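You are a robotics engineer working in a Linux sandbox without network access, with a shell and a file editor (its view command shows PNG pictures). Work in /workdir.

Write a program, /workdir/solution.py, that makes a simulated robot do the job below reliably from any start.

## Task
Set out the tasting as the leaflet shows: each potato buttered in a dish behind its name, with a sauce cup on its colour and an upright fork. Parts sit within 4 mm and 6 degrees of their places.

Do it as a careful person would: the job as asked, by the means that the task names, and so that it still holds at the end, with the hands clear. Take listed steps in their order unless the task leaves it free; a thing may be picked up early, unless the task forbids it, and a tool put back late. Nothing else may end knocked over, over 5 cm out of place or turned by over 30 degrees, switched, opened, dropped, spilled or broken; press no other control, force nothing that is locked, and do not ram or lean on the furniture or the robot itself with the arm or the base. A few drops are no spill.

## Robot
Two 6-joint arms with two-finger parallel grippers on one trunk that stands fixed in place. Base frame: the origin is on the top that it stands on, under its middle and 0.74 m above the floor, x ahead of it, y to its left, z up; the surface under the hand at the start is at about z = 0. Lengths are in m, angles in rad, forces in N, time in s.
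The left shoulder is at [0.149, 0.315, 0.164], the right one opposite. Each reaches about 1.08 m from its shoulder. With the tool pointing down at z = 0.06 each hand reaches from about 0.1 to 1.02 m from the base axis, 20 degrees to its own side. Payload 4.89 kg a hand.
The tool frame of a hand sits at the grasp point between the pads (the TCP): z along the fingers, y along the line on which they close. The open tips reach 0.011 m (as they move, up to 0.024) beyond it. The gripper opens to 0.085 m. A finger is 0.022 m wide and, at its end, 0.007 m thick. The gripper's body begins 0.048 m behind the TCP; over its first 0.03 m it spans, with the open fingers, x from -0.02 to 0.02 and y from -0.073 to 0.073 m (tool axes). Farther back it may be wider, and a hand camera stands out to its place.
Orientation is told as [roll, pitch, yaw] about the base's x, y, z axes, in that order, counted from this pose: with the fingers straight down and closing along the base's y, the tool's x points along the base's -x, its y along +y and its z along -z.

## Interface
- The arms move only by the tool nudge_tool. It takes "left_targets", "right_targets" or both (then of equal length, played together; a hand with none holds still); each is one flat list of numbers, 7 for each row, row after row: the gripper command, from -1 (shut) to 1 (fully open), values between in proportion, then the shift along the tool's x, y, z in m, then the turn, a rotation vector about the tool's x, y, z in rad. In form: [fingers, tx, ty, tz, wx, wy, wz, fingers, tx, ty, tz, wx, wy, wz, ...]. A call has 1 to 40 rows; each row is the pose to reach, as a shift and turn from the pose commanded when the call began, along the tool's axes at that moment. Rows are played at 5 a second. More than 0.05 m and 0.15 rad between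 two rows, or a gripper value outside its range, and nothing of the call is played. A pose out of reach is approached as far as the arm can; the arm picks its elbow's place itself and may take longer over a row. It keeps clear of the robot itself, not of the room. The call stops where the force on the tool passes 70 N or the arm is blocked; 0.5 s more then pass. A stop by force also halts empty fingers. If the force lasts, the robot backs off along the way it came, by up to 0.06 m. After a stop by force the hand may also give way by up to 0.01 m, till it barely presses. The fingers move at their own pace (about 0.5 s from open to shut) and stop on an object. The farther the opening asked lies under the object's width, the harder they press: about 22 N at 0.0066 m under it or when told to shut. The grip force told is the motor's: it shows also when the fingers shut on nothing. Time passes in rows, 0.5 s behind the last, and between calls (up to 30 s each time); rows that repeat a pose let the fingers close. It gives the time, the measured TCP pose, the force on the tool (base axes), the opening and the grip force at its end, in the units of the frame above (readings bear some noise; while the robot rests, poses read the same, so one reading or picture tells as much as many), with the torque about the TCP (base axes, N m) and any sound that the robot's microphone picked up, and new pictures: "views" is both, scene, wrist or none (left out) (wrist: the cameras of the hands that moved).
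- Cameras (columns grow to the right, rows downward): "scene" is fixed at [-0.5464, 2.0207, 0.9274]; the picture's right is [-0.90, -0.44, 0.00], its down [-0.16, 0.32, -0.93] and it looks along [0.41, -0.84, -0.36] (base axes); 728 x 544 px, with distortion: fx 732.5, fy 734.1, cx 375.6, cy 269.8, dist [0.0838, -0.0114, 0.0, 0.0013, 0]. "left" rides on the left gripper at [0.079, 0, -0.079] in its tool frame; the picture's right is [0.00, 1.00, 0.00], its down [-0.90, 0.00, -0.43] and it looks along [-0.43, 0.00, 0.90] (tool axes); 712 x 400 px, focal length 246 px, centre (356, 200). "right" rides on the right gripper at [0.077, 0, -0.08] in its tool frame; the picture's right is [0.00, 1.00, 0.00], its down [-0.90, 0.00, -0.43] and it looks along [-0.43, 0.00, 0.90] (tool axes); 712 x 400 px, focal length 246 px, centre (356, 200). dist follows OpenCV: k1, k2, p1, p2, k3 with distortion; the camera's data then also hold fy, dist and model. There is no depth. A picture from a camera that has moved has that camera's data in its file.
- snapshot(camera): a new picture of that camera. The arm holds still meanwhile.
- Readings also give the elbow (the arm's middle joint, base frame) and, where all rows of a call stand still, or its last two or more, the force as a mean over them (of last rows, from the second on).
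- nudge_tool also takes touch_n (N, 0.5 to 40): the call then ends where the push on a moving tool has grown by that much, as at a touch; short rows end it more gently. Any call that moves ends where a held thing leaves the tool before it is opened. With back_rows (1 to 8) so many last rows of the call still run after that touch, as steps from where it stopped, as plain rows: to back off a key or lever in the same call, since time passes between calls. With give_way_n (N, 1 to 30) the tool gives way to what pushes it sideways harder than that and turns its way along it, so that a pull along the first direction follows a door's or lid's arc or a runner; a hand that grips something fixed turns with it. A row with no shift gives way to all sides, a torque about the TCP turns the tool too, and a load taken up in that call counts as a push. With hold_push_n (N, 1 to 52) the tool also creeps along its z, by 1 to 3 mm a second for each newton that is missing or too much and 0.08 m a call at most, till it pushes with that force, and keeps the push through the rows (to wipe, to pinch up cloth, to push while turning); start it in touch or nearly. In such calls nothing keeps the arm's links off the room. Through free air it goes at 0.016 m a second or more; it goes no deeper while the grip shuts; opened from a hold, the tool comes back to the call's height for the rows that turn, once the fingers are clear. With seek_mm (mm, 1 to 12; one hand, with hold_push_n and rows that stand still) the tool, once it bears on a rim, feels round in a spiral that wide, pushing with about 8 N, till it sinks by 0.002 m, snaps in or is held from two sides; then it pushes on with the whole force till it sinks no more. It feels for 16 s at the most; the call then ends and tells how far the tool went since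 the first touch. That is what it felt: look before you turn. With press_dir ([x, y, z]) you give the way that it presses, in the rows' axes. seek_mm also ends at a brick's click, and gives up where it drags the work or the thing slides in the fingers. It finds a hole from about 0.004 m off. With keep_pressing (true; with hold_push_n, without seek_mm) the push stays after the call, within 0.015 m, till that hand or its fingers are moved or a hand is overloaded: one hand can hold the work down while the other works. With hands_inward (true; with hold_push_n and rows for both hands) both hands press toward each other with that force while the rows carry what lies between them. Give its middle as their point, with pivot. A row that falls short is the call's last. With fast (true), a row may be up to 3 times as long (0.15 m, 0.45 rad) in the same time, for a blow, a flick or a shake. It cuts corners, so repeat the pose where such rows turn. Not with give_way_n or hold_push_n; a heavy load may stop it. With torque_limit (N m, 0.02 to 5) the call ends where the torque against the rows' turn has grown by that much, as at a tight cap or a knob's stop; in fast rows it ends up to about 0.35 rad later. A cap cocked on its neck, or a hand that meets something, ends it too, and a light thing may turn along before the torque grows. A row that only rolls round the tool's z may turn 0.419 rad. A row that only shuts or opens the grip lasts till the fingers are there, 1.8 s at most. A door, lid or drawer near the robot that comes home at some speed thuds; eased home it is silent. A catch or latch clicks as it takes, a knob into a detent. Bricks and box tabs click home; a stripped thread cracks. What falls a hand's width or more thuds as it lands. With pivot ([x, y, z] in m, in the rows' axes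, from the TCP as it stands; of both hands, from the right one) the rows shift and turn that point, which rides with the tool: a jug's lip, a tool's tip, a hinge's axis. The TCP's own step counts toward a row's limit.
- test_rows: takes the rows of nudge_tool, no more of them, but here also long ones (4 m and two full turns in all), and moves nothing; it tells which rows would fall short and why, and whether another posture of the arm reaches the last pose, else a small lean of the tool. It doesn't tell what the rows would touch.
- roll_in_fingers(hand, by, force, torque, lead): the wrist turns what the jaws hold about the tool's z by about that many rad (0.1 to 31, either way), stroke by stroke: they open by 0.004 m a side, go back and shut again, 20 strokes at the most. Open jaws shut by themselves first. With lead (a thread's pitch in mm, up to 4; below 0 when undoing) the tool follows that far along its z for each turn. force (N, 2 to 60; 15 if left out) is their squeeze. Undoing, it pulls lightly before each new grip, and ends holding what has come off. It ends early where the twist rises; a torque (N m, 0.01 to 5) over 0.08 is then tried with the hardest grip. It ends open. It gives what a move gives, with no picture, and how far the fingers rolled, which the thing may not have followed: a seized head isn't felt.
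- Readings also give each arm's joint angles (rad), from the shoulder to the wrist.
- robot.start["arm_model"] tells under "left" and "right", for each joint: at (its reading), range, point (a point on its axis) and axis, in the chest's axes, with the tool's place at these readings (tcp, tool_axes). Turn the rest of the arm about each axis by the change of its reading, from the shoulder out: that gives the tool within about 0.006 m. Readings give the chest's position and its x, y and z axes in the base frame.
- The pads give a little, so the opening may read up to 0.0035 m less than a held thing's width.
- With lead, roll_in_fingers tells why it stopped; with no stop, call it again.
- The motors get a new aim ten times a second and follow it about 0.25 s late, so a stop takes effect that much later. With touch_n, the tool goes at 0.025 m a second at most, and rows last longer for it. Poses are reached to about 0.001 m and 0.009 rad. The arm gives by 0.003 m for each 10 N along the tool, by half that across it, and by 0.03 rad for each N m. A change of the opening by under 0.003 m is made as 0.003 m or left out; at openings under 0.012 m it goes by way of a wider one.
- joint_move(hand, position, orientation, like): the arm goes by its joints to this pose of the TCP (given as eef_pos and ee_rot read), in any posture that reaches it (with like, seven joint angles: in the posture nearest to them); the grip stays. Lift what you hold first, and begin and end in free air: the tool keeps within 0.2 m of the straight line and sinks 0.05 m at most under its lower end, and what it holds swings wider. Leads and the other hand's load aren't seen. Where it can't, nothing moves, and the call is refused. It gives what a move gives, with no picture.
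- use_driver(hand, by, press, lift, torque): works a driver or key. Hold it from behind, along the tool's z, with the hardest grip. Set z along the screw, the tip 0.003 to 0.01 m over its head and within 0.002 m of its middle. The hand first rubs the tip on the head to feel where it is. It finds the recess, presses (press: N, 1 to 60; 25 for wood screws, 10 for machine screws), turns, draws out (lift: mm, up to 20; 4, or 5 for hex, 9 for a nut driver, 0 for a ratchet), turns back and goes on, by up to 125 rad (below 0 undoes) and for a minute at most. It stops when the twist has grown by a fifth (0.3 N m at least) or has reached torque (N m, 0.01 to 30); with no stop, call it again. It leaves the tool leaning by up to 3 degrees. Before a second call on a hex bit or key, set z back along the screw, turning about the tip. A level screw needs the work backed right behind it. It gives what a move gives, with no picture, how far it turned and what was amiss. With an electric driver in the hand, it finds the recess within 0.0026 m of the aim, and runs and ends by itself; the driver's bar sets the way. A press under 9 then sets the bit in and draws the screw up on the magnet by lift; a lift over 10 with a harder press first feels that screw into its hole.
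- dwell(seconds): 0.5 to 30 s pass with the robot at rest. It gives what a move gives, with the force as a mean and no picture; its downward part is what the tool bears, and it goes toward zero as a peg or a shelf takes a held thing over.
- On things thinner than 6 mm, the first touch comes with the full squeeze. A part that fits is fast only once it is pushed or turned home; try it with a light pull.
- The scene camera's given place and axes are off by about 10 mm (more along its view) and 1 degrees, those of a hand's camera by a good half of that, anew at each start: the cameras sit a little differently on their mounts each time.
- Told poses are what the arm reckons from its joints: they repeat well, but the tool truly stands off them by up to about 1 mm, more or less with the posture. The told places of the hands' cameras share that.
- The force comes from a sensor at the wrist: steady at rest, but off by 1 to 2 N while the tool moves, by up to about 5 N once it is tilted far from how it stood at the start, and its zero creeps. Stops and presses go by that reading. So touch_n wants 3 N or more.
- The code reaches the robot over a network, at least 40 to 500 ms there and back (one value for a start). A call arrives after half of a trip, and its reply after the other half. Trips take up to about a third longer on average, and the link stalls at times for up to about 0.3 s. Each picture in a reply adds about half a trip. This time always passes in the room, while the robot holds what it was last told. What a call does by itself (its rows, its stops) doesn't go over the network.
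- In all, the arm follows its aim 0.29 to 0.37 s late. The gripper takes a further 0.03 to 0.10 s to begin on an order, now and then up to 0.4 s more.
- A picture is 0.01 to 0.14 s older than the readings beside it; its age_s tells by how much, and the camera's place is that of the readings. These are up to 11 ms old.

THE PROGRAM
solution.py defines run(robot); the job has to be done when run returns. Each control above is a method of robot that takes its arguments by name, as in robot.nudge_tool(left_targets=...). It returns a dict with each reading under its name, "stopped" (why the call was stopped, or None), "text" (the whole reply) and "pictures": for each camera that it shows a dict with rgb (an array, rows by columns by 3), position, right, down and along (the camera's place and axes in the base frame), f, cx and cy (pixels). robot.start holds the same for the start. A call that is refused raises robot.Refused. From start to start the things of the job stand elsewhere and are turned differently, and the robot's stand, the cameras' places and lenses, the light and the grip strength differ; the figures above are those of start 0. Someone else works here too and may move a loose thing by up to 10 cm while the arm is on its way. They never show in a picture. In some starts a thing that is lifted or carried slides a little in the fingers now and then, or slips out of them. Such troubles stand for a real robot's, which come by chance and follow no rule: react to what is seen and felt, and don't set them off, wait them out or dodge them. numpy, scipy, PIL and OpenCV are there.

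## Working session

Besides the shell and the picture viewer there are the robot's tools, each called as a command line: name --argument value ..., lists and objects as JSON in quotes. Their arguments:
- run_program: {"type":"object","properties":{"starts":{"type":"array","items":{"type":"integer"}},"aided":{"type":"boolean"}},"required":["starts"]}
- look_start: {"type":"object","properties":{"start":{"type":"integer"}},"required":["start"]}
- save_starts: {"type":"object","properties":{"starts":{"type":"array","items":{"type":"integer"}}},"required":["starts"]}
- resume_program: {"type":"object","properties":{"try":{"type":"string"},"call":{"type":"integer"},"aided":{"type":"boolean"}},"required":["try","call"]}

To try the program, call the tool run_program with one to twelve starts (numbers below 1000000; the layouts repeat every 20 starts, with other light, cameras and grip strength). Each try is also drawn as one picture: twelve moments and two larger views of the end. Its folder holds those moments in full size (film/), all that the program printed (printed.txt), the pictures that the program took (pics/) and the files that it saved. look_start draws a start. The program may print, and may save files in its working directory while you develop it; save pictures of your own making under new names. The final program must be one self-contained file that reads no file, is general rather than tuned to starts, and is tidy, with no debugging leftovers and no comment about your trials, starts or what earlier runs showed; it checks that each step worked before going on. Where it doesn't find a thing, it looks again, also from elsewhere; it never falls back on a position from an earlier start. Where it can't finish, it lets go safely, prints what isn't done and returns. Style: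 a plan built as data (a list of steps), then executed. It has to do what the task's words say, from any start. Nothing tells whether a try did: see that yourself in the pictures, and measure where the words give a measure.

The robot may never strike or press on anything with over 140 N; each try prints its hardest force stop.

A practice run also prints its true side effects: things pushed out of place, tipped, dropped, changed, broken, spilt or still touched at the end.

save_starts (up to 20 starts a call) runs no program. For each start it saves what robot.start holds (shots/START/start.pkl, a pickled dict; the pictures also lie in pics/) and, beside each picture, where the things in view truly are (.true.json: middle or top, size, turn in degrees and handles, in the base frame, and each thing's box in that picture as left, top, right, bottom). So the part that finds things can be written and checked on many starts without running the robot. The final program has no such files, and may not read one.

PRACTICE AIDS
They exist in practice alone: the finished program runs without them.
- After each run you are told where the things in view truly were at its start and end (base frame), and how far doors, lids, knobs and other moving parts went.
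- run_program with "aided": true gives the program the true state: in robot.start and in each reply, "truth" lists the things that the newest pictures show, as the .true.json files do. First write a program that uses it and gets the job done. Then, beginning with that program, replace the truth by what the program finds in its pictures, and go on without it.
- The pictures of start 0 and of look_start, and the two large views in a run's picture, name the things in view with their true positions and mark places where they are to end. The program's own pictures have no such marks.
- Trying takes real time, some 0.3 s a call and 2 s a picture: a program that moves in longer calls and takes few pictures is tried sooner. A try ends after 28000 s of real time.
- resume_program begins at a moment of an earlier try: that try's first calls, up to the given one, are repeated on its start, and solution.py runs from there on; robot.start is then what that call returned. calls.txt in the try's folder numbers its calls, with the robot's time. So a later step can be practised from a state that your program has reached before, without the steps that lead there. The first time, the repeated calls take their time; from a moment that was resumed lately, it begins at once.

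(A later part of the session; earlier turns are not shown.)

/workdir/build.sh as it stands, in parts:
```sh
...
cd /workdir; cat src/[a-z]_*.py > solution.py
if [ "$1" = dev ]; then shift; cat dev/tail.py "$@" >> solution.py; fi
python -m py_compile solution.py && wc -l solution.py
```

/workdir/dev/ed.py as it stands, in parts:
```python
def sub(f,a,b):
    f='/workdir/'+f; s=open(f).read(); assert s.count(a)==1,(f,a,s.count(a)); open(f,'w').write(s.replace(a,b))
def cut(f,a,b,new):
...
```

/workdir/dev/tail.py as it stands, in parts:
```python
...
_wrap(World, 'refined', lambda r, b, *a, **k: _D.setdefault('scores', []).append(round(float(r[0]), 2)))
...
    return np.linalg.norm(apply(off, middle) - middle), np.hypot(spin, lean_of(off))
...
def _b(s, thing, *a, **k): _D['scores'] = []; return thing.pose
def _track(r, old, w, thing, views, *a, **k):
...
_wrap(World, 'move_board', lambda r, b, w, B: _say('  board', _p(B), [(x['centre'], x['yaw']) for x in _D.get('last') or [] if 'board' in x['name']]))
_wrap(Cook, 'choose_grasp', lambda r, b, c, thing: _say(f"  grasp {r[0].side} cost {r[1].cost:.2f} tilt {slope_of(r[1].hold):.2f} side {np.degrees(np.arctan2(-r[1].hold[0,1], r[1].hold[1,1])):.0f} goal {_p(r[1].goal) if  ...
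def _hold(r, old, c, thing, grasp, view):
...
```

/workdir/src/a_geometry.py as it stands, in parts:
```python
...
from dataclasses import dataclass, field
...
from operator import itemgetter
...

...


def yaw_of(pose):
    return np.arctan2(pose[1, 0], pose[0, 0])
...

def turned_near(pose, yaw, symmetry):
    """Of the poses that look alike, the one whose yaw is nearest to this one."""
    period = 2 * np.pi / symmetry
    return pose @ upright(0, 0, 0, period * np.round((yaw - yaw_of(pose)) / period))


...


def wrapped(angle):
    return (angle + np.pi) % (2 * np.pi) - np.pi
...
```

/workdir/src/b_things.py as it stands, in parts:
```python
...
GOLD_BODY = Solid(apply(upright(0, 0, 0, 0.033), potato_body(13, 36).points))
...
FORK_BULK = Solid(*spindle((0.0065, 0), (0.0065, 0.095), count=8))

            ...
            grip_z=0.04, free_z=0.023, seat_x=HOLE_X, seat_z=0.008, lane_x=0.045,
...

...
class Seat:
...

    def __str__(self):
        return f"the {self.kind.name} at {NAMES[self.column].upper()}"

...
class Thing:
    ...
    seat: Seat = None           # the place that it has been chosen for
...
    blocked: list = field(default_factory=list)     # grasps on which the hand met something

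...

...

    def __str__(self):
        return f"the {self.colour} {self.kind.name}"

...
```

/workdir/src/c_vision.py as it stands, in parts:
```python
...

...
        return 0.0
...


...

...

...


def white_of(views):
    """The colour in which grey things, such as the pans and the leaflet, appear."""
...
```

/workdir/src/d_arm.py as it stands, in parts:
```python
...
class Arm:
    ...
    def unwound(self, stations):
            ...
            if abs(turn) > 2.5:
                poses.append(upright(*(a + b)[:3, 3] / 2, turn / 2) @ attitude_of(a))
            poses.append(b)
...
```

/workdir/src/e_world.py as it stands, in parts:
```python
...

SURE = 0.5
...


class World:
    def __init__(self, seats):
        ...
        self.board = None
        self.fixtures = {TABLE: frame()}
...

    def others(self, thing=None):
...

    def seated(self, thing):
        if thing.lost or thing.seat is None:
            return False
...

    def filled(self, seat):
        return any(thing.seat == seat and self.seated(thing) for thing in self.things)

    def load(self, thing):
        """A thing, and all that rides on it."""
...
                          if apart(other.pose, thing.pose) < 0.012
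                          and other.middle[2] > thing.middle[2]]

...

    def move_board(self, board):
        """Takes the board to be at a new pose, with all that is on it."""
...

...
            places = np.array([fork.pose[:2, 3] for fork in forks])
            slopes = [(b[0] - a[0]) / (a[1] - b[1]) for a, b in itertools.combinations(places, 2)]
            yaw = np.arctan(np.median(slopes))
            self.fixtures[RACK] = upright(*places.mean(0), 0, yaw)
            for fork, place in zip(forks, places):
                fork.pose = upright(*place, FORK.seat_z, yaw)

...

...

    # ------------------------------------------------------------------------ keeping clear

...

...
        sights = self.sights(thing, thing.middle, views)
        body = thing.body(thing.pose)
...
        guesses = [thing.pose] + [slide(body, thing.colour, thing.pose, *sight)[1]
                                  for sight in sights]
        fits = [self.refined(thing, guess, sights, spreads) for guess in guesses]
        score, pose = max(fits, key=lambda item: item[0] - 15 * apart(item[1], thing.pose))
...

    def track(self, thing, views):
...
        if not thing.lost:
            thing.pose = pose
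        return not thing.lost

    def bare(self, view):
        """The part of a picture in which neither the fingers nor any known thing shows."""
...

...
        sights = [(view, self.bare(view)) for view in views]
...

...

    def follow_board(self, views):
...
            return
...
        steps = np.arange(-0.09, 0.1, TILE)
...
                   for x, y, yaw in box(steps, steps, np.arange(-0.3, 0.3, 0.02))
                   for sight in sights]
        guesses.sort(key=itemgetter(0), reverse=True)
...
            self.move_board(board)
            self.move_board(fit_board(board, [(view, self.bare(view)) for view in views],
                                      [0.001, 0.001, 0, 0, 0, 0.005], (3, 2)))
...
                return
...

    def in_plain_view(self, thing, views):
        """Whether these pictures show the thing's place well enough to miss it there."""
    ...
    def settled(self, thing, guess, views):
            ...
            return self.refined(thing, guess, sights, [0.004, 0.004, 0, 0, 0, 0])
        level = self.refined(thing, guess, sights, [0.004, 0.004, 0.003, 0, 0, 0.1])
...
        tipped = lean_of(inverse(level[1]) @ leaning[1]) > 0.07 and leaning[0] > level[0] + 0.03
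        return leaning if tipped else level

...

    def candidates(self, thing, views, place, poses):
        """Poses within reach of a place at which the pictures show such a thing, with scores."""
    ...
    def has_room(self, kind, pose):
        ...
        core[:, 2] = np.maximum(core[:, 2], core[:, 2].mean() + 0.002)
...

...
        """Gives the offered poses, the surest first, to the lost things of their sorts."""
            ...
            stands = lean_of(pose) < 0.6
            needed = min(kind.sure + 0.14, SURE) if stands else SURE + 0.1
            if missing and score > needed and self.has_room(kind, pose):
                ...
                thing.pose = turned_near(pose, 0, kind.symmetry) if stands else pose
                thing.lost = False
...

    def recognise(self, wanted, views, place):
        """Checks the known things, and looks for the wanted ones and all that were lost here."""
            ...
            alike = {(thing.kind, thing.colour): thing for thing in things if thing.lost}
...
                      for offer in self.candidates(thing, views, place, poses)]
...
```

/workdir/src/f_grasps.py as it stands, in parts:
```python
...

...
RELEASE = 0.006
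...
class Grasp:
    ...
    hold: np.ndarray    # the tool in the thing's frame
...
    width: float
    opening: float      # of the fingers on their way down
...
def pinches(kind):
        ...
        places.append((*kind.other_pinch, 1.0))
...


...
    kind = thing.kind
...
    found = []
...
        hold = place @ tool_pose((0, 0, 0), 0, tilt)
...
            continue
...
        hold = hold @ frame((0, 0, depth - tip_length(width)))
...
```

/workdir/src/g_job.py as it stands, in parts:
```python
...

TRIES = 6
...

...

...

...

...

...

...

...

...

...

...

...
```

```bash
cd /workdir && rm -rf /tmp/src_v3 && cp -r src /tmp/src_v3 && cat dev/ed.py && cat > /tmp/e1.py <<'E'
exec(open('/workdir/dev/ed.py').read())
A,B,C,D,W,F,G,H=[f'src/{n}.py' for n in 'a_geometry b_things c_vision d_arm e_world f_grasps g_job h_plan'.split()]
# ---- geometry
sub(A,'''def yaw_of(pose):''','''def attitude_of(pose):
    return shifted(pose, -pose[:3, 3])


def yaw_of(pose):''')
sub(A,'''def wrapped(angle):''','''def turned_near(pose, yaw, symmetry):
    """Of the poses that look alike, the one whose yaw is nearest to this one."""
    period = 2 * np.pi / symmetry
    return pose @ upright(0, 0, 0, period * np.round((yaw - yaw_of(pose)) / period))


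def spins(count):
    """Evenly spread turns about the z axis."""
    return [upright(0, 0, 0, 2 * np.pi * k / count) for k in range(count)]


def wrapped(angle):''')
sub(D,"@ frame(turn=turn_of(a)))","@ attitude_of(a))")
# ---- things
sub(B,'''FORK_BULK = Solid(''','''POTATO_CUT = ring(0.03, 0.0115, 0.034, 3.0)
TINE_TIPS = box([0], (-0.005, 0.005), [0.095])
FORK_BULK = Solid(''')
sub(B,"sure=0.34","sure=0.3")
sub(B,'''    blocked: list''','''    placed: bool = False        # it has been seen there
    blocked: list''')
sub(B,'''    def __str__(self):
        return f"the {self.colour}''','''    def miss(self, place):
        """How far it is from a place, as a share of the 4 mm and 6 degrees allowed."""
        off = inverse(place) @ self.pose
        spin = 0 if self.kind.round else yaw_of(turned_near(off, 0, self.kind.symmetry))
        middle = self.kind.body.middle
        return max(np.linalg.norm(apply(off, middle) - middle) / 0.004,
                   np.hypot(spin, lean_of(off)) / np.radians(6))

    def __str__(self):
        return f"the {self.colour}''')
# ---- vision
sub(C,'''def white_of(views):''','''def cut_agreement(pose, view, free):
    """How well the paler part of a potato lies where its cut would show, from -1 to 1."""
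    whole = view.mask([skin_points(POTATO.body, view, pose, 40)]) * free > 0
    cut = view.mask([apply(pose, POTATO_CUT)])[whole]
    if apply(inverse(pose), view.eye)[2] < POTATO_CUT[0, 2] or not 0 < cut.sum() < len(cut):
        return 0.0
    return np.corrcoef(cut, view.rgb.min(2)[whole])[0, 1]


def fork_spin(view, pose):
    """How far a fork, seen end on, is turned from this pose; zero unless its tines glint."""
    metal = view.rgb.min(2)
    glint = np.maximum(cv2.GaussianBlur(metal, (0, 0), 1) - cv2.GaussianBlur(metal, (0, 0), 3), 0)
    shifts = box(*[np.linspace(-0.002, 0.002, 41)] * 2, [0])

    def brightness(spin):
        tips = apply(pose @ upright(0, 0, 0, spin), TINE_TIPS) + shifts[:, None]
        return np.sqrt(sample(glint, view.project(tips)).prod(1).max())

    spin = max(np.linspace(-np.pi / 2, np.pi / 2, 361), key=brightness)
    return spin if brightness(spin) > 0.17 else 0.0


def white_of(views):''')
# ---- world
cut(W,'def turned_near(','class World:','')
sub(W,"SURE = 0.5\n","""SURE = 0.5
# The share of the allowed miss that is accepted at first, and when a thing is seen again.
NEAT, STILL_GOOD = 0.7, 0.9
""")
sub(W,'''        self.fixtures = {TABLE: frame()}
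''','''        self.fixtures = {TABLE: frame()}
        self.pan_spots = []     # places on the pans' floors, well off their rims
''')
cut(W,'    def misplacement(self','    def filled(self','''    def seated(self, thing):
        if thing.lost or thing.seat is None:
            return False
        return thing.miss(thing.seat.pose(self.board)) < (STILL_GOOD if thing.placed else NEAT)

''')
sub(W,'''    def move_board(self, board):''','''    def load(self, thing):
        """A thing, and all that rides on it."""
        return [thing] + [other for other in self.others(thing)
                          if apart(other.pose, thing.pose) < 0.012
                          and other.middle[2] > thing.middle[2]]

    def move(self, thing, pose):
        motion = pose @ inverse(thing.pose)
        for moved in self.load(thing):
            moved.pose = motion @ moved.pose

    def move_board(self, board):''')
cut(W,'    def align_forks(self','    # ------------------------------------------------------------------------ keeping','''    def find_rack(self):
        """The row of forks marks their rack, and they face across it."""
        forks = [thing for thing in self.others() if thing.kind is FORK]
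        if len(forks) == len(COLUMNS) and not any(fork.seat for fork in forks):
            places = np.array([fork.pose[:2, 3] for fork in forks])
            slopes = [(b[0] - a[0]) / (a[1] - b[1]) for a, b in itertools.combinations(places, 2)]
            yaw = np.arctan(np.median(slopes))
            self.fixtures[RACK] = upright(*places.mean(0), 0, yaw)
            for fork, place in zip(forks, places):
                fork.pose = upright(*place, FORK.seat_z, yaw)

    def stopovers(self, thing):
        """Poses on a free spot in which to take a thing anew: upright, then as it lies."""
        def merit(spot):
            room = min(np.linalg.norm(other.middle - spot) for other in self.others(thing))
            return min(room, 0.2) - 0.3 * np.linalg.norm(thing.middle - spot)

        for spot in sorted(self.pan_spots, key=merit)[-1:]:
            for attitude in (frame(), attitude_of(thing.pose)):
                points = apply(attitude, thing.kind.bulk.points)
                resting = shifted(attitude, -np.r_[points[:, :2].mean(0), points[:, 2].min()])
                yield [inverse(self.board) @ frame(spot) @ spin @ resting for spin in spins(6)]

''')
cut(W,'    def track(self','    def bare(self','''    def locate(self, thing, views):
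        """A thing's pose, if the pictures show it close to where it was; else None."""
        sights = self.sights(thing, thing.middle, views)
        body = thing.body(thing.pose)
        spin_unseen = thing.kind in (CUP, FORK) and lean_of(thing.pose) < 0.6
        spreads = [0.003, 0.003, 0, 0, 0, 0 if spin_unseen else 0.08]
        guesses = [thing.pose] + [slide(body, thing.colour, thing.pose, *sight)[1]
                                  for sight in sights]
        fits = [self.refined(thing, guess, sights, spreads) for guess in guesses]
        score, pose = max(fits, key=lambda item: item[0] - 15 * apart(item[1], thing.pose))
        return pose if score > thing.kind.sure and apart(pose, thing.pose) < 0.008 else None

    def track(self, thing, views):
        """Notes whether a thing is still there, and exactly where."""
        pose = self.locate(thing, views)
        thing.lost = pose is None
        if not thing.lost:
            thing.pose = pose
        return not thing.lost

''')
cut(W,'    def board_seems_moved(self','    def in_plain_view(self','''    def marks_in_place(self, views):
        """Whether the board's holes and spots show where they were; None if too few show."""
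        sights = [(view, self.bare(view)) for view in views]
        board = fit_board(self.board, sights, [0.0005, 0.0005, 0, 0, 0, 0.002], (3, 2))
        scores = [board_agreement(view, board, free) for view, free in sights]
        scores = [score for score in scores if score is not None]
        return max(scores) > 0.4 if scores else None

    def board_in_place(self, views):
        """The same, told by the things that were set out where enough of them show."""
        placed = [thing for thing in self.others()
                  if thing.placed and self.in_plain_view(thing, views)]
        if len(placed) < 3:
            return self.marks_in_place(views)
        poses = [(thing.pose, self.locate(thing, views)) for thing in placed]
        still = [old for old, new in poses if new is not None and apart(old, new) < 0.003]
        return len(still) >= len(placed) / 3

    def follow_board(self, views):
        """Where these pictures show the board elsewhere, takes it to be there."""
        if self.board_in_place(views) is not False:
            return
        old, sights = self.board, [(view, self.bare(view)) for view in views]
        steps = np.arange(-0.09, 0.1, TILE)
        guesses = [slide(BOARD, "brown", old @ upright(x, y, 0, yaw), *sight)
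                   for x, y, yaw in box(steps, steps, np.arange(-0.3, 0.3, 0.02))
                   for sight in sights]
        guesses.sort(key=itemgetter(0), reverse=True)
        boards = [fit(BOARD, guess, sights, [0.003, 0.003, 0, 0, 0, 0.015])
                  for _, guess in guesses[:24]]
        boards.sort(key=lambda pose: -sum(agreement(BOARD, "brown", pose, *s) for s in sights))
        for board in boards:
            self.move_board(board)
            self.move_board(fit_board(board, [(view, self.bare(view)) for view in views],
                                      [0.001, 0.001, 0, 0, 0, 0.005], (3, 2)))
            if self.board_in_place(views):
                return
        self.move_board(old)

''')
sub(W,'''        level = self.refined(thing, guess, sights, [0.004, 0.004, 0.003, 0, 0, 0.1])
        leaning = self.refined(thing, level[1], sights, [0.004, 0.004, 0.003, 0.1, 0.1, 0.1])
''','''        level = self.refined(thing, guess, sights, [0.004, 0.004, 0.003, 0, 0, 0.1])
        leaning = self.refined(thing, level[1], sights, TUMBLING)
''')
sub(W,"NEAT, STILL_GOOD = 0.7, 0.9\n","NEAT, STILL_GOOD = 0.7, 0.9\nTUMBLING = (0.004, 0.004, 0.003, 0.1, 0.1, 0.1)\n")
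sub(W,'''    def candidates(self''','''    def rolled(self, potato, views):
        """A potato's pose, rolled about its length as its outline and its cut show it."""
        sights = self.sights(potato, potato.middle, views)
        middle = POTATO.bulk.middle
        rolls = [potato.pose @ frame(middle, (roll, 0, 0)) @ frame(-middle)
                 for roll in np.linspace(-1.6, 1.6, 9)]
        fits = [self.refined(potato, guess, sights, TUMBLING) for guess in rolls]
        _, pose = max(fits, key=lambda item: item[0] + 0.3 * np.mean(
            [cut_agreement(item[1], *sight) for sight in sights]))
        return pose if lean_of(pose) > 0.25 else potato.pose

    def candidates(self''')
sub(W,'''        return all(other.kind.bulk.distance(apply(inverse(other.pose), [*core, core.mean(0)])) > 0
                   for other in self.others() if (other.kind, kind) != (DISH, BUTTER))

    def claim(self, wanted, offers):''','''        obstacles = [(LEAFLET, self.fixtures[LEAFLET])] + [
            (other.kind.bulk, other.pose) for other in self.others()
            if (other.kind, kind) != (DISH, BUTTER)]
        return all(solid.distance(apply(inverse(place), [*core, core.mean(0)])) > 0
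                   for solid, place in obstacles)

    def claim(self, wanted, offers, views):''')
sub(W,"min(kind.sure + 0.1, SURE)","min(kind.sure + 0.14, SURE)")
sub(W,'''                thing.lost = False

    def recognise''','''                thing.lost = False
                if kind is POTATO and thing.seat:
                    thing.pose = self.rolled(thing, views)

    def recognise''')
sub(W,'''            self.claim(things, [(*offer, sort) for sort, thing in alike.items()
                                for offer in self.candidates(thing, views, place, poses)])''','''            offers = [(*offer, sort) for sort, thing in alike.items()
                      for offer in self.candidates(thing, views, place, poses)]
            self.claim(things, offers, views)''')
# ---- grasps
sub(F,"TILTS = np.arange(-0.45, 1.4, 0.15)","SLOPES = np.arange(-0.45, 1.4, 0.15)")
sub(F,"    spin: np.ndarray    # the thing in its seat's frame, once it is put down\n","    goal: np.ndarray    # the thing in the board's frame, once it is put down\n    final: bool         # the goal is its seat\n")
cut(F,"    sides = 24 if kind is FORK","@@END@@",'''    sides = spins(24 if kind is FORK else kind.symmetry)
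    return [(side @ place, width, cost) for place, width, cost in places for side in sides]


def grasps(thing, goals, final):
    """The ways to take a thing so that it can be put down in one of these poses, best first."""
    kind = thing.kind
    best_heading, best_slope = kind.hold if final else Kind.hold
    floor = kind.seat_z + kind.free_z if final else PAN_FLOOR + 0.003
    found = []
    for (place, width, pinch_cost), slope, goal in itertools.product(pinches(kind), SLOPES, goals):
        tilt = slope - slope_of(thing.pose @ place @ tool_pose((0, 0, 0)))
        hold = place @ tool_pose((0, 0, 0), 0, tilt)
        pick, put = thing.pose @ hold, goal @ hold
        if abs(pick[2, 1]) > 0.65 or not -0.55 < slope_of(put) < 1.4:
            continue
        depth = min(bite(pick[2, 3] - thing.points[:, 2].min() - 0.002, slope),
                    bite(put[2, 3] - floor, slope_of(put)))
        hold = hold @ frame((0, 0, depth - tip_length(width)))
        cost = (pinch_cost + abs(slope_of(put) - best_slope)
                + 3 * abs(abs(pick[2, 1]) - abs(hold[2, 1])) + 200 * max(0.0, 0.002 - depth)
                + 0.4 * abs(wrapped(heading_of(put) - best_heading))
                + 0.3 * abs(wrapped(heading_of(pick) - best_heading)))
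        found += [Grasp(cost + extra, hold, goal, final, width, min(width + slack, WIDE_OPEN),
                        margin) for slack, margin, extra in LEEWAYS]
    return sorted(found, key=lambda grasp: grasp.cost + sum(map(grasp.resembles, thing.blocked)))


''') if False else None
s=open('/workdir/'+F).read(); i=s.index("    sides = 24 if kind is FORK")
open('/workdir/'+F,'w').write(s[:i]+'''    sides = spins(24 if kind is FORK else kind.symmetry)
    return [(side @ place, width, cost) for place, width, cost in places for side in sides]


def grasps(thing, goals, final):
    """The ways to take a thing so that it can be put down in one of these poses, best first."""
    kind = thing.kind
    best_heading, best_slope = kind.hold if final else Kind.hold
    floor = kind.seat_z + kind.free_z if final else PAN_FLOOR + 0.003
    found = []
    for (place, width, pinch_cost), slope, goal in itertools.product(pinches(kind), SLOPES, goals):
        tilt = slope - slope_of(thing.pose @ place @ tool_pose((0, 0, 0)))
        hold = place @ tool_pose((0, 0, 0), 0, tilt)
        pick, put = thing.pose @ hold, goal @ hold
        if abs(pick[2, 1]) > 0.65 or not -0.55 < slope_of(put) < 1.4:
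            continue
        depth = min(bite(pick[2, 3] - thing.points[:, 2].min() - 0.002, slope),
                    bite(put[2, 3] - floor, slope_of(put)))
        hold = hold @ frame((0, 0, depth - tip_length(width)))
        cost = (pinch_cost + abs(slope_of(put) - best_slope)
                + 3 * abs(abs(pick[2, 1]) - abs(hold[2, 1])) + 200 * max(0.0, 0.002 - depth)
                + 0.4 * abs(wrapped(heading_of(put) - best_heading))
                + 0.3 * abs(wrapped(heading_of(pick) - best_heading)))
        found += [Grasp(cost + extra, hold, goal, final, width, min(width + slack, WIDE_OPEN),
                        margin) for slack, margin, extra in LEEWAYS]
    return sorted(found, key=lambda grasp: grasp.cost + sum(map(grasp.resembles, thing.blocked)))


''')
# ---- job
sub(G,"self.world.align_forks()","self.world.find_rack()")
sub(G,'''        self.find([thing for thing in world.things if thing.kind in kinds],
                  np.r_[world.board[:2, 3] + (-0.02, beside), 0])
''','''        things = [thing for thing in world.things if thing.kind in kinds]
        self.find(things, np.r_[world.board[:2, 3] + (-0.02, beside), 0])
        world.pan_spots += [thing.pose[:3, 3] for thing in things if thing.kind in (DISH, POTATO)]
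''')
cut(G,'    def load(self, thing):','    def approach(self','''    def workable(self, thing, options):
        """Yields those of these grasps that keep off all else, each with an arm that reaches."""
        world, kind, load = self.world, thing.kind, self.world.load(thing)

        def clear(arm, grasp):
            pick, put = thing.pose @ grasp.hold, world.board @ grasp.goal @ grasp.hold
            wide, released = grasp.opening + 2 * grasp.margin, grasp.width + RELEASE
            return (arm.suits(pick) and arm.suits(put)
                    and kind.bulk.distance(apply(grasp.hold, HAND_BACK)) > 0.004
                    and world.gap(apply(pick, hand_points(wide)), load) > 0
                    and world.gap(apply(put, hand_points(released)), load) > 0)

        for side in self.sides_for(thing.middle):
            for grasp in itertools.islice(filter(partial(clear, self.arms[side]), options), 40):
                arm = self.use(side)
                pick, put = thing.pose @ grasp.hold, world.board @ grasp.goal @ grasp.hold
                way = self.way_to(arm, raised(pick, headroom(kind)))
                if way and arm.reaches(*way, pick, *self.way_with(arm, thing, grasp), put,
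                                       raised(put, headroom(kind))):
                    yield arm, grasp

    def choose_grasp(self, thing):
        """An arm and a grasp that take a thing to its seat, or else to a stopover."""
        plans = [(goals, False) for goals in self.world.stopovers(thing)]
        # Which way a fork faces only shows when it is taken standing.
        if thing.kind is not FORK or lean_of(thing.pose) < 0.6:
            seat = thing.seat.pose(frame())
            plans.insert(0, ([seat @ spin for spin in spins(thing.kind.symmetry)], True))
        for plan in plans:
            for choice in self.workable(thing, grasps(thing, *plan)):
                return choice
        raise Trouble(f"there is no way to take {thing}")

''')
cut(G,'    def way_with(self','    def check_hold(self','''    def way_with(self, arm, thing, grasp):
        """The hand's way up with a thing and along its lane to just above its goal."""
        world, kind, goal = self.world, thing.kind, grasp.goal
        from_y = np.clip(apply(inverse(world.board), thing.middle)[1], -0.19, 0.19)
        lane = [shifted(attitude_of(goal), (kind.lane_x, y, CARRY_Z)) for y in (from_y, goal[1, 3])
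                if grasp.final and abs(from_y - goal[1, 3]) > 0.04]
        stations = [raised(thing.pose @ grasp.hold, max(CARRY_Z - thing.points[:, 2].min(), 0.02))]
        stations += [world.board @ pose @ grasp.hold for pose in (*lane, raised(goal, HOVER))]
        carried = apply(inverse(grasp.hold), kind.bulk.points)
        points = np.vstack([hand_points(grasp.width), carried])
        return stations[:1] + world.route(arm.unwound(stations), points, world.load(thing))

    def carry(self, arm, thing, grasp):
        """Takes a held thing to just above its goal; tells whether it got there."""
        lift, *way = self.way_with(arm, thing, grasp)
        arrived = arm.advance(lift, speed=0.03) and arm.advance(*way, speed=0.12)
        self.follow_hand(arm, thing, grasp)
        return arrived

    def follow_hand(self, arm, thing, grasp):
        """Notes where the hand has taken a thing, and makes sure that it still holds it."""
        self.world.move(thing, arm.tool @ inverse(grasp.hold))
        if not arm.holds(grasp.width):
            raise Trouble(f"{thing} slipped out of the fingers")

    def check_spin(self, fork, grasp, view):
        """Notes how a fork has turned in the fingers; the hand makes up for a little of it."""
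        spin = fork_spin(view, fork.pose)
        fork.pose = fork.pose @ upright(0, 0, 0, spin)
        grasp.hold = inverse(fork.pose) @ view.tool
        grasp.goal = grasp.goal @ upright(0, 0, 0, spin - np.clip(spin, -0.15, 0.15))

''')
cut(G,'    def lower(self','        for offset in apply(','''    def lower(self, arm, thing, grasp):
        """Lets a held thing down; a fork feels about for its hole. Tells whether it went in."""
        put = raised(self.world.board @ grasp.goal @ grasp.hold, 0.0004)
        if not (thing.kind is FORK and grasp.final):
            arm.move(raised(put, 0.014), speed=0.04)
            arm.feel_to(put, 0.005, 3)
            return True
''')
cut(G,'    def deliver(self','        self.carry(arm, thing, grasp)\n        arm.feel_to','''    def deliver(self, arm, thing, grasp):
        """Brings a held thing to its goal, looking for the board again if it seems moved."""
        world = self.world
        for doubting in (True, True, False):
            if self.carry(arm, thing, grasp):
                view = arm.look()
                (self.check_spin if thing.kind is FORK else self.check_hold)(thing, grasp, view)
                moved = doubting and world.marks_in_place([view]) is False
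                if not moved and self.lower(arm, thing, grasp):
                    return
                world.follow_board(self.look_round(arm, world.board[:3, 3]))
                self.follow_hand(arm, thing, grasp)
''')
cut(G,'    def transfer(self','    def inspect(self','''    def transfer(self, thing, neighbours):
        """Takes a thing from where it is to its seat, or to a stopover on the way."""
        world = self.world
        arm, grasp = self.choose_grasp(thing)
        self.approach(arm, thing, grasp, neighbours)
        if world.seated(thing):
            return
        thing.placed = False
        try:
            self.take(arm, thing, grasp)
            self.deliver(arm, thing, grasp)
        finally:
            self.let_go(arm, thing, grasp)
        goal = world.board @ grasp.goal
        world.move(thing, goal)
        if not world.track(thing, [arm.look()]) or thing.miss(goal) > NEAT:
            raise Trouble(f"{thing} is not seen where it was put")

    def set_out(self, seat):
        """Fills a seat, and first the one under it if need be."""
        world = self.world
        if seat.support:
            self.set_out(seat.support)
        thing = self.part_for(seat)
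        neighbours = []
        if thing.lost:
            self.find([thing], world.board[:3, 3] if thing.pose is None else thing.middle)
        else:
            neighbours = [other for other in world.others(thing)
                          if other.seat is None and apart(other.pose, thing.pose) < 0.15]
        try:
            for _ in range(1 + MOST_STOPOVERS):
                if not world.seated(thing):
                    self.transfer(thing, neighbours)
        except Trouble:
            thing.lost = True
            raise
        thing.placed = world.seated(thing)
        if not thing.placed:
            raise Trouble(f"{thing} is not in its place yet")

''')
sub(G,"TRIES = 6\n","TRIES = 6\nMOST_STOPOVERS = 2\n")
sub(A,"from functools import cached_property","from functools import cached_property, partial")
# ---- dev tail
T='dev/tail.py'
sub(T,"def _b(s, thing",'''def _mis(w, thing):
    off = inverse(thing.seat.pose(w.board)) @ thing.pose
    spin = 0 if thing.kind.round else yaw_of(turned_near(off, 0, thing.kind.symmetry)); middle = thing.kind.body.middle
    return np.linalg.norm(apply(off, middle) - middle), np.hypot(spin, lean_of(off))
World.misplacement = _mis
_wrap(Cook, 'check_spin', lambda r, old, c, t, g, v: _say(f"  spin {np.degrees(yaw_of(inverse(old) @ t.pose)):.1f}", _err(t)), lambda c, t, *a: t.pose)
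_wrap(World, 'board_in_place', lambda r, b, *a: _say('  board in place', r))
def _b(s, thing''')
sub(T,"spin {np.degrees(yaw_of(r[1].spin)):.0f}","goal {_p(r[1].goal) if not r[1].final else round(np.degrees(yaw_of(r[1].goal)))}")
E
python /tmp/e1.py && ./build.sh dev && awk 'length>100' src/*.py
```

```text
def sub(f,a,b):
    f='/workdir/'+f; s=open(f).read(); assert s.count(a)==1,(f,a,s.count(a)); open(f,'w').write(s.replace(a,b))
def cut(f,a,b,new):
    f='/workdir/'+f; s=open(f).read(); assert s.count(a)==1,(f,a,s.count(a)); i=s.index(a); j=s.index(b,i); open(f,'w').write(s[:i]+new+s[j:])
1699 solution.py
```

```bash
cd /workdir && ls && ls dev runs && cat build.sh && wc -l src/* && cat src/a_geometry.py src/b_things.py
```

```text
__pycache__
build.sh
dev
notes.txt
pics
runs
shots
solution.py
src
start0
dev:
ba.py
cal0.pkl
cal1.pkl
common.py
e1.py
e10.py
e11.py
e12.py
e2.py
e3.py
e4.py
e5.py
e6.py
e7.py
e8.py
e9.py
ed.py
grips.py
holds.py
lib0.py
m1.png
m2.png
mont.py
t1.py
t10.py
t11.py
t12.py
t13.py
t14.py
t15.py
t16.py
t17.py
t18.py
t2.py
t3.py
t4.py
t5.py
t6.py
t7.py
t8.py
t9.py
tail.py
v1.py
x1.py
x2.py
x3.py

runs:
002_start4
003_start0
004_start0
004_start2
004_start9
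005_start2
006_start2
007_start2
008_start1
008_start3
008_start4
009_start10
009_start5
010_start10
010_start5
011_start10
012_start10
012_start31
012_start32
013_start10
013_start31
013_start32
014_start10
014_start31
015_start10
015_start31
016_start10
016_start31
017_start10
017_start31
017_start32
018_start10
018_start31
018_start6
018_start7
019_start7
020_start11
020_start12
020_start13
020_start14
020_start15
020_start16
020_start17
020_start8
021_start18
021_start19
021_start34
021_start35
021_start37
021_start52
022_start0
022_start1
022_start2
022_start3
#!/bin/bash
# ./build.sh            -> clean program;  ./build.sh dev [extra files] -> with logging
cd /workdir; cat src/[a-z]_*.py > solution.py
if [ "$1" = dev ]; then shift; cat dev/tail.py "$@" >> solution.py; fi
python -m py_compile solution.py && wc -l solution.py
  184 src/a_geometry.py
  208 src/b_things.py
  364 src/c_vision.py
  120 src/d_arm.py
  295 src/e_world.py
   66 src/f_grasps.py
  332 src/g_job.py
   51 src/h_plan.py
 1620 total
"""Sets out the potato tasting: dishes, potatoes, butter, sauce cups and forks.

Both hand cameras are first calibrated on the board. Every part is then found by fitting
its shape to the edges in their pictures, carried to its place, and looked at again there.
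Poses are 4 x 4 matrices. A thing's frame has its origin under its middle, z up and x along
its length; the board's x points from the names to the fork holes.
"""
import itertools
from dataclasses import dataclass, field
from functools import cached_property, partial
from operator import itemgetter

import cv2
import numpy as np
from scipy.optimize import least_squares
from scipy.spatial import ConvexHull
from scipy.spatial.transform import Rotation

# ---------------------------------------------------------------------------- poses


def frame(place=(0, 0, 0), turn=(0, 0, 0)):
    """The pose with this position and rotation vector."""
    pose = np.eye(4)
    pose[:3, :3] = cv2.Rodrigues(np.array(turn, float))[0]
    pose[:3, 3] = place
    return pose


def upright(x, y, z, yaw=0.0):
    return frame((x, y, z), (0, 0, yaw))


def shifted(pose, by):
    return frame(by) @ pose


def raised(pose, height):
    return shifted(pose, (0, 0, height))


def inverse(pose):
    return np.linalg.inv(pose)


def apply(pose, points):
    return np.asarray(points) @ pose[:3, :3].T + pose[:3, 3]


def turn_of(pose):
    return Rotation.from_matrix(pose[:3, :3]).as_rotvec()


def attitude_of(pose):
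    return shifted(pose, -pose[:3, 3])


def yaw_of(pose):
    return np.arctan2(pose[1, 0], pose[0, 0])


def lean_of(pose):
    return np.arccos(np.clip(pose[2, 2], -1, 1))


def apart(a, b):
    """The level distance between two poses."""
    return np.linalg.norm(a[:2, 3] - b[:2, 3])


def same_place(a, b):
    """Whether two poses differ by no more than two measurements of one thing may."""
    return apart(a, b) < 0.004 and abs(yaw_of(inverse(a) @ b)) < 0.02


def turned_near(pose, yaw, symmetry):
    """Of the poses that look alike, the one whose yaw is nearest to this one."""
    period = 2 * np.pi / symmetry
    return pose @ upright(0, 0, 0, period * np.round((yaw - yaw_of(pose)) / period))


def spins(count):
    """Evenly spread turns about the z axis."""
    return [upright(0, 0, 0, 2 * np.pi * k / count) for k in range(count)]


def wrapped(angle):
    return (angle + np.pi) % (2 * np.pi) - np.pi


def unit(vectors):
    return vectors / np.maximum(np.linalg.norm(vectors, axis=-1, keepdims=True), 1e-12)


def between(a, b, step, turn_step):
    """Evenly spaced poses on the straight way from a (left out) to b."""
    way, turn = b[:3, 3] - a[:3, 3], turn_of(inverse(a) @ b)
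    count = int(max(np.linalg.norm(way) / step, np.linalg.norm(turn) / turn_step)) + 1
    return [shifted(a @ frame(turn=turn * k / count), way * k / count)
            for k in range(1, count + 1)]


def tool_pose(place, yaw=0.0, tilt=0.0):
    """Fingers down, then tilted about their closing line so that the camera rises."""
    return frame(place, (0, 0, yaw)) @ frame(turn=(0, np.pi + tilt, 0))


def heading_of(tool):
    return np.arctan2(-tool[0, 1], tool[1, 1])


def slope_of(tool):
    """The hand's tilt about its closing line."""
    return np.arctan2(tool[2, 0], -tool[2, 2])


# ---------------------------------------------------------------------------- shapes


def ring(half_x, half_y, z, power=2.0, count=48):
    """Points round a superellipse at height z."""
    angle = np.linspace(0, 2 * np.pi, count, endpoint=False)
    cos, sin = np.cos(angle), np.sin(angle)
    radius = (abs(cos) ** power + abs(sin) ** power) ** (-1 / power)
    return np.c_[half_x * radius * cos, half_y * radius * sin, np.full(count, z)]


def box(xs, ys, zs):
    return np.array(list(itertools.product(xs, ys, zs)), float)


def along_polygon(corners, lengths, count):
    """Evenly spread points on a closed polygon, and the side that each lies on."""
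    ends = np.cumsum(lengths)
    at = (np.arange(count) + 0.5) / count * ends[-1]
    side = np.searchsorted(ends, at)
    rest = ((ends[side] - at) / lengths[side])[:, None]
    return corners[side] * rest + np.roll(corners, -1, 0)[side] * (1 - rest), side


class Solid:
    """A convex body. `rim` is the sharp edge round its top; `spikes` stand out of it."""

    def __init__(self, *points, rim=None, spikes=()):
        self.points = np.vstack(points)
        self.rim, self.spikes = rim, spikes
        self.low, self.high = self.points.min(0), self.points.max(0)
        self.middle = (self.low + self.high) / 2
        self.faces = np.unique(ConvexHull(self.points).equations.round(5), axis=0)

    def distance(self, points):
        """About how far the nearest of these points is outside; below zero inside."""
        rough = np.maximum(self.low - points, points - self.high).max(1)
        near = points[rough < 0.02]
        if not len(near):
            return rough.min()
        return (near @ self.faces[:, :3].T + self.faces[:, 3]).max(1).min()

    def outline(self, view, pose, count):
        """Points of the body on its outline in the picture, and the outward normals there."""
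        pixels = view.project(apply(pose, self.points))
        hull = cv2.convexHull(pixels.astype(np.float32), returnPoints=False)[:, 0]
        return self._trace(self.points[hull], pixels[hull], count)

    def edges(self, view, pose, count):
        """The outline, that of the spikes, and that part of the rim which shows inside it."""
        points, normals = self.outline(view, pose, count)
        edges = [(points, normals)] + [s.outline(view, pose, count // 4) for s in self.spikes]
        if self.rim is not None and apply(inverse(pose), view.eye)[2] > self.rim[0, 2]:
            rim, across = self._trace(self.rim, view.project(apply(pose, self.rim)), count)
            offsets = view.project(apply(pose, rim))[:, None] - view.project(apply(pose, points))
            inside = (offsets * normals).sum(2).max(1) < -2.5
            edges.append((rim[inside], across[inside]))
        return tuple(np.vstack(part) for part in zip(*edges))

    @staticmethod
    def _trace(corners, pixels, count):
        sides = np.roll(pixels, -1, 0) - pixels
        points, side = along_polygon(corners, np.linalg.norm(sides, axis=1) + 1e-9, count)
        normals = unit(sides[side] @ [[0, -1], [1, 0]])
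        outward = np.sign(((pixels[side] - pixels.mean(0)) * normals).sum())
        return points, normals * outward


def spindle(*sections, count=32):
    """Rings round the z axis, each given by its radius and height."""
    return [ring(radius, radius, z, count=count) for radius, z in sections]


def potato_body(levels, count):
    heights = np.sin(np.linspace(-1.35, 1.35, levels))
    girths = (1 - abs(heights) ** 2.8) ** (1 / 2.8)
    return Solid(*[ring(0.0378 * girth, 0.0216 * girth, 0.0175 + 0.018 * height, 2.7, count)
                   for height, girth in zip(heights, girths)])


def fork_body(*foot):
    tine = np.vstack([box((-0.0009, 0.0009), (-0.0009, 0.0009), (0.071, 0.089)), (0, 0, 0.095)])
    return Solid(*spindle(*foot, (0.0061, 0.049), (0.0055, 0.05), count=16),
                 spikes=[Solid(tine + (0, y, 0)) for y in (-0.005, 0, 0.005)])


# ---------------------------------------------------------------------------- the kit

# Hue from and to (degrees), and saturation from and to, under white light.
COLOURS = {
    "white": (0, 360, -1.0, 0.25),
    "orange": (12, 38, 0.28, 2.0),
    "green": (70, 150, 0.2, 2.0),
    "pink": (310, 348, 0.3, 2.0),
    "russet": (14, 32, 0.28, 2.0),
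    "red": (-15, 9, 0.3, 2.0),
    "gold": (37, 58, 0.4, 2.0),
    "purple": (250, 305, 0.3, 2.0),
    "yellow": (38, 68, 0.2, 0.8),
    "brown": (-5, 30, 0.25, 2.0),
}

# The board, from its left column to its right one.
COLUMNS = (0.126, 0.042, -0.042, -0.126)
NAMES = ("russet", "red", "gold", "purple")
SAUCES = ("orange", "white", "green", "pink")
BOARD_TOP, PAN_FLOOR = 0.024, 0.004
HOLE_X, HOLE_RADIUS = 0.097, 0.0063
SPOT_X, SPOT_Z, SPOT_RADIUS, WELL_RADIUS = -0.060, 0.0163, 0.016, 0.0195

TABLE = Solid(box((-1, 1), (-1.5, 1.5), (-0.2, 0)))
BOARD = Solid(box((-0.116, 0.116), (-0.1735, 0.1735), (0, BOARD_TOP)))
RACK = Solid(box((-0.018, 0.018), (-0.09, 0.09), (0, 0.024)))
# The room that the leaflet may take up, leaning back from the board's far edge.
LEAFLET = Solid(box((0.1175, 0.4), (-0.33, 0.25), [0]), box((0.235, 0.4), (-0.33, 0.25), [0.225]))


@dataclass(frozen=True, eq=False)
class Kind:
    name: str
    body: Solid              # what shows of it while it stands
    bulk: Solid              # what the hand has to keep off
    symmetry: int            # so many turns about its axis look alike
    width: float             # the opening at which the pads begin to touch its sides
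    soft: bool
    grip_z: float            # where the pads take it
    free_z: float            # how low the fingertips may go beside it
    seat_x: float
    seat_z: float
    lane_x: float            # it is carried across the board along this line
    other_pinch: tuple = ()  # place and width for the pads where its sides are blocked
    hold: tuple = (0, 0.15)  # the best yaw and tilt for the hand
    lying: Solid = None      # what shows of it when it has fallen over, if it can
    sure: float = 0.5        # the agreement at which pictures show it where it is expected

    @property
    def round(self):
        return self.symmetry > 4


DISH_RIM = ring(0.0486, 0.0288, 0.0164, 3.0)
DISH_BODY = Solid(DISH_RIM, ring(0.042, 0.024, 0, 3.0), rim=DISH_RIM)
BUTTER_RIM = box((-0.0083, 0.0083), (-0.0083, 0.0083), [0.0165])[[0, 1, 3, 2]]
BUTTER_BODY = Solid(BUTTER_RIM, BUTTER_RIM * [1, 1, 0], rim=BUTTER_RIM)
CUP_RIM = ring(0.0208, 0.0208, 0.0338)
CUP_BODY = Solid(CUP_RIM, ring(0.0173, 0.0173, 0), rim=CUP_RIM)
# The gold potato's outline lies a little askew to its cut.
GOLD_BODY = Solid(apply(upright(0, 0, 0, 0.033), potato_body(13, 36).points))
POTATO_CUT = ring(0.03, 0.0115, 0.034, 3.0)
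TINE_TIPS = box([0], (-0.005, 0.005), [0.095])
FORK_BULK = Solid(*spindle((0.0065, 0), (0.0065, 0.095), count=8))

DISH = Kind("dish", DISH_BODY, DISH_BODY, symmetry=2, width=0.0576, soft=False,
            grip_z=0.0164, free_z=0.009, seat_x=0.025, seat_z=0.020, lane_x=0.025,
            other_pinch=(frame((0, 0.0273, 0.015), (-0.28, 0, 0)), 0.003))
POTATO = Kind("potato", potato_body(13, 36), potato_body(7, 16), symmetry=2, width=0.0434,
              soft=True, grip_z=0.02, free_z=0.0138, seat_x=0.025, seat_z=0.0245, lane_x=-0.08,
              other_pinch=(upright(0, 0, 0.02, np.pi / 2), 0.076))
BUTTER = Kind("butter cube", BUTTER_BODY, BUTTER_BODY, symmetry=4, width=0.0172, soft=True,
              grip_z=0.013, free_z=0.008, seat_x=0.025, seat_z=0.053, lane_x=-0.097)
CUP = Kind("sauce cup", CUP_BODY, CUP_BODY, symmetry=12, width=0.0411, soft=True, grip_z=0.03,
           free_z=0.015, seat_x=SPOT_X, seat_z=0.016, lane_x=SPOT_X, lying=CUP_BODY)
FORK = Kind("fork", fork_body((0.0062, 0.015)), FORK_BULK, symmetry=2, width=0.012, soft=False,
            grip_z=0.04, free_z=0.023, seat_x=HOLE_X, seat_z=0.008, lane_x=0.045,
            hold=(np.pi / 2, 0.75), lying=fork_body((0.0045, 0), (0.006, 0.002)), sure=0.3)


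@dataclass(frozen=True)
class Seat:
    """A place on the board."""
    kind: Kind
    column: int

    @property
    def colour(self):
        return {DISH: "white", POTATO: NAMES[self.column], BUTTER: "yellow",
                CUP: SAUCES[self.column], FORK: "brown"}[self.kind]

    @property
    def support(self):
        """The seat that has to be filled first, if any."""
        under = {POTATO: DISH, BUTTER: POTATO}.get(self.kind)
        return under and Seat(under, self.column)

    def pose(self, board):
        return board @ frame((self.kind.seat_x, COLUMNS[self.column], self.kind.seat_z))

    def __str__(self):
        return f"the {self.kind.name} at {NAMES[self.column].upper()}"


@dataclass(eq=False)
class Thing:
    kind: Kind
    colour: str
    pose: np.ndarray = None     # where it was last
    lost: bool = True           # it is not known to be there
    seat: Seat = None           # the place that it has been chosen for
    placed: bool = False        # it has been seen there
    blocked: list = field(default_factory=list)     # grasps on which the hand met something

    def body(self, pose):
        if self.kind.lying and lean_of(pose) > 0.6:
            return self.kind.lying
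        return GOLD_BODY if self.colour == "gold" else self.kind.body

    @property
    def middle(self):
        return apply(self.pose, self.kind.bulk.middle)

    @property
    def points(self):
        return apply(self.pose, self.kind.bulk.points)

    def miss(self, place):
        """How far it is from a place, as a share of the 4 mm and 6 degrees allowed."""
        off = inverse(place) @ self.pose
        spin = 0 if self.kind.round else yaw_of(turned_near(off, 0, self.kind.symmetry))
        middle = self.kind.body.middle
        return max(np.linalg.norm(apply(off, middle) - middle) / 0.004,
                   np.hypot(spin, lean_of(off)) / np.radians(6))

    def __str__(self):
        return f"the {self.colour} {self.kind.name}"


# ---------------------------------------------------------------------------- the hand

WIDE_OPEN = 0.085
PAD_HALF_WIDTH = 0.011
TO_WRIST = 0.242
CAMERA_PLACE = np.array([0.079, 0, -0.079])
LINE_OF_SIGHT = np.array([-0.3, 0, 0.954])


def tip_length(opening):
    """How far the fingertips reach beyond the TCP; they swing forward as they close."""
    return np.sqrt(0.057 ** 2 - (opening / 2 - 0.0055) ** 2) - 0.0324


def finger_pieces(opening):
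    """The fingers as convex pieces in the tool frame, each given by eight corners."""
    tip, pad = tip_length(opening), opening / 2
    sections = [(PAD_HALF_WIDTH, pad, pad + 0.007, tip),
                (PAD_HALF_WIDTH, pad, pad + 0.015, tip - 0.038),
                (0.018, pad, pad + 0.024, tip - 0.044),
                (0.02, pad - 0.004, pad + 0.036, tip - 0.06),
                (0.02, 0.0, 0.073, -0.085)]
    cuts = [box((-x, x), (inner, outer), [z]) for x, inner, outer, z in sections]
    finger = [np.vstack(pair) for pair in zip(cuts, cuts[1:])]
    return finger + [piece * [1, -1, 1] for piece in finger]


def filled(corners, count=6):
    """A grid of points through a piece with eight corners."""
    share = np.c_[np.linspace(1, 0, count), np.linspace(0, 1, count)]
    return np.kron(np.kron(share, share), share) @ corners


HAND_BACK = np.vstack([
    filled(box((-0.02, 0.02), (-0.03, 0.03), (-0.078, -0.048))),
    filled(box((-0.02, 0.02), (-0.035, 0.035), (-0.03, 0.015)) + CAMERA_PLACE),
    *spindle(*[(0.04 if z > -0.15 else 0.05, z) for z in np.arange(-0.08, -0.3, -0.015)],
             count=20)])


def hand_points(opening):
    """Points all over the fingers, palm, camera and wrist, in the tool frame."""
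    return np.vstack([HAND_BACK, *map(filled, finger_pieces(opening))])


def gaze(point, yaw, tilt, distance):
    """The tool pose from which the camera sees this point clear of the fingers."""
    return tool_pose(point, yaw, tilt) @ frame(-CAMERA_PLACE - LINE_OF_SIGHT * distance)
```

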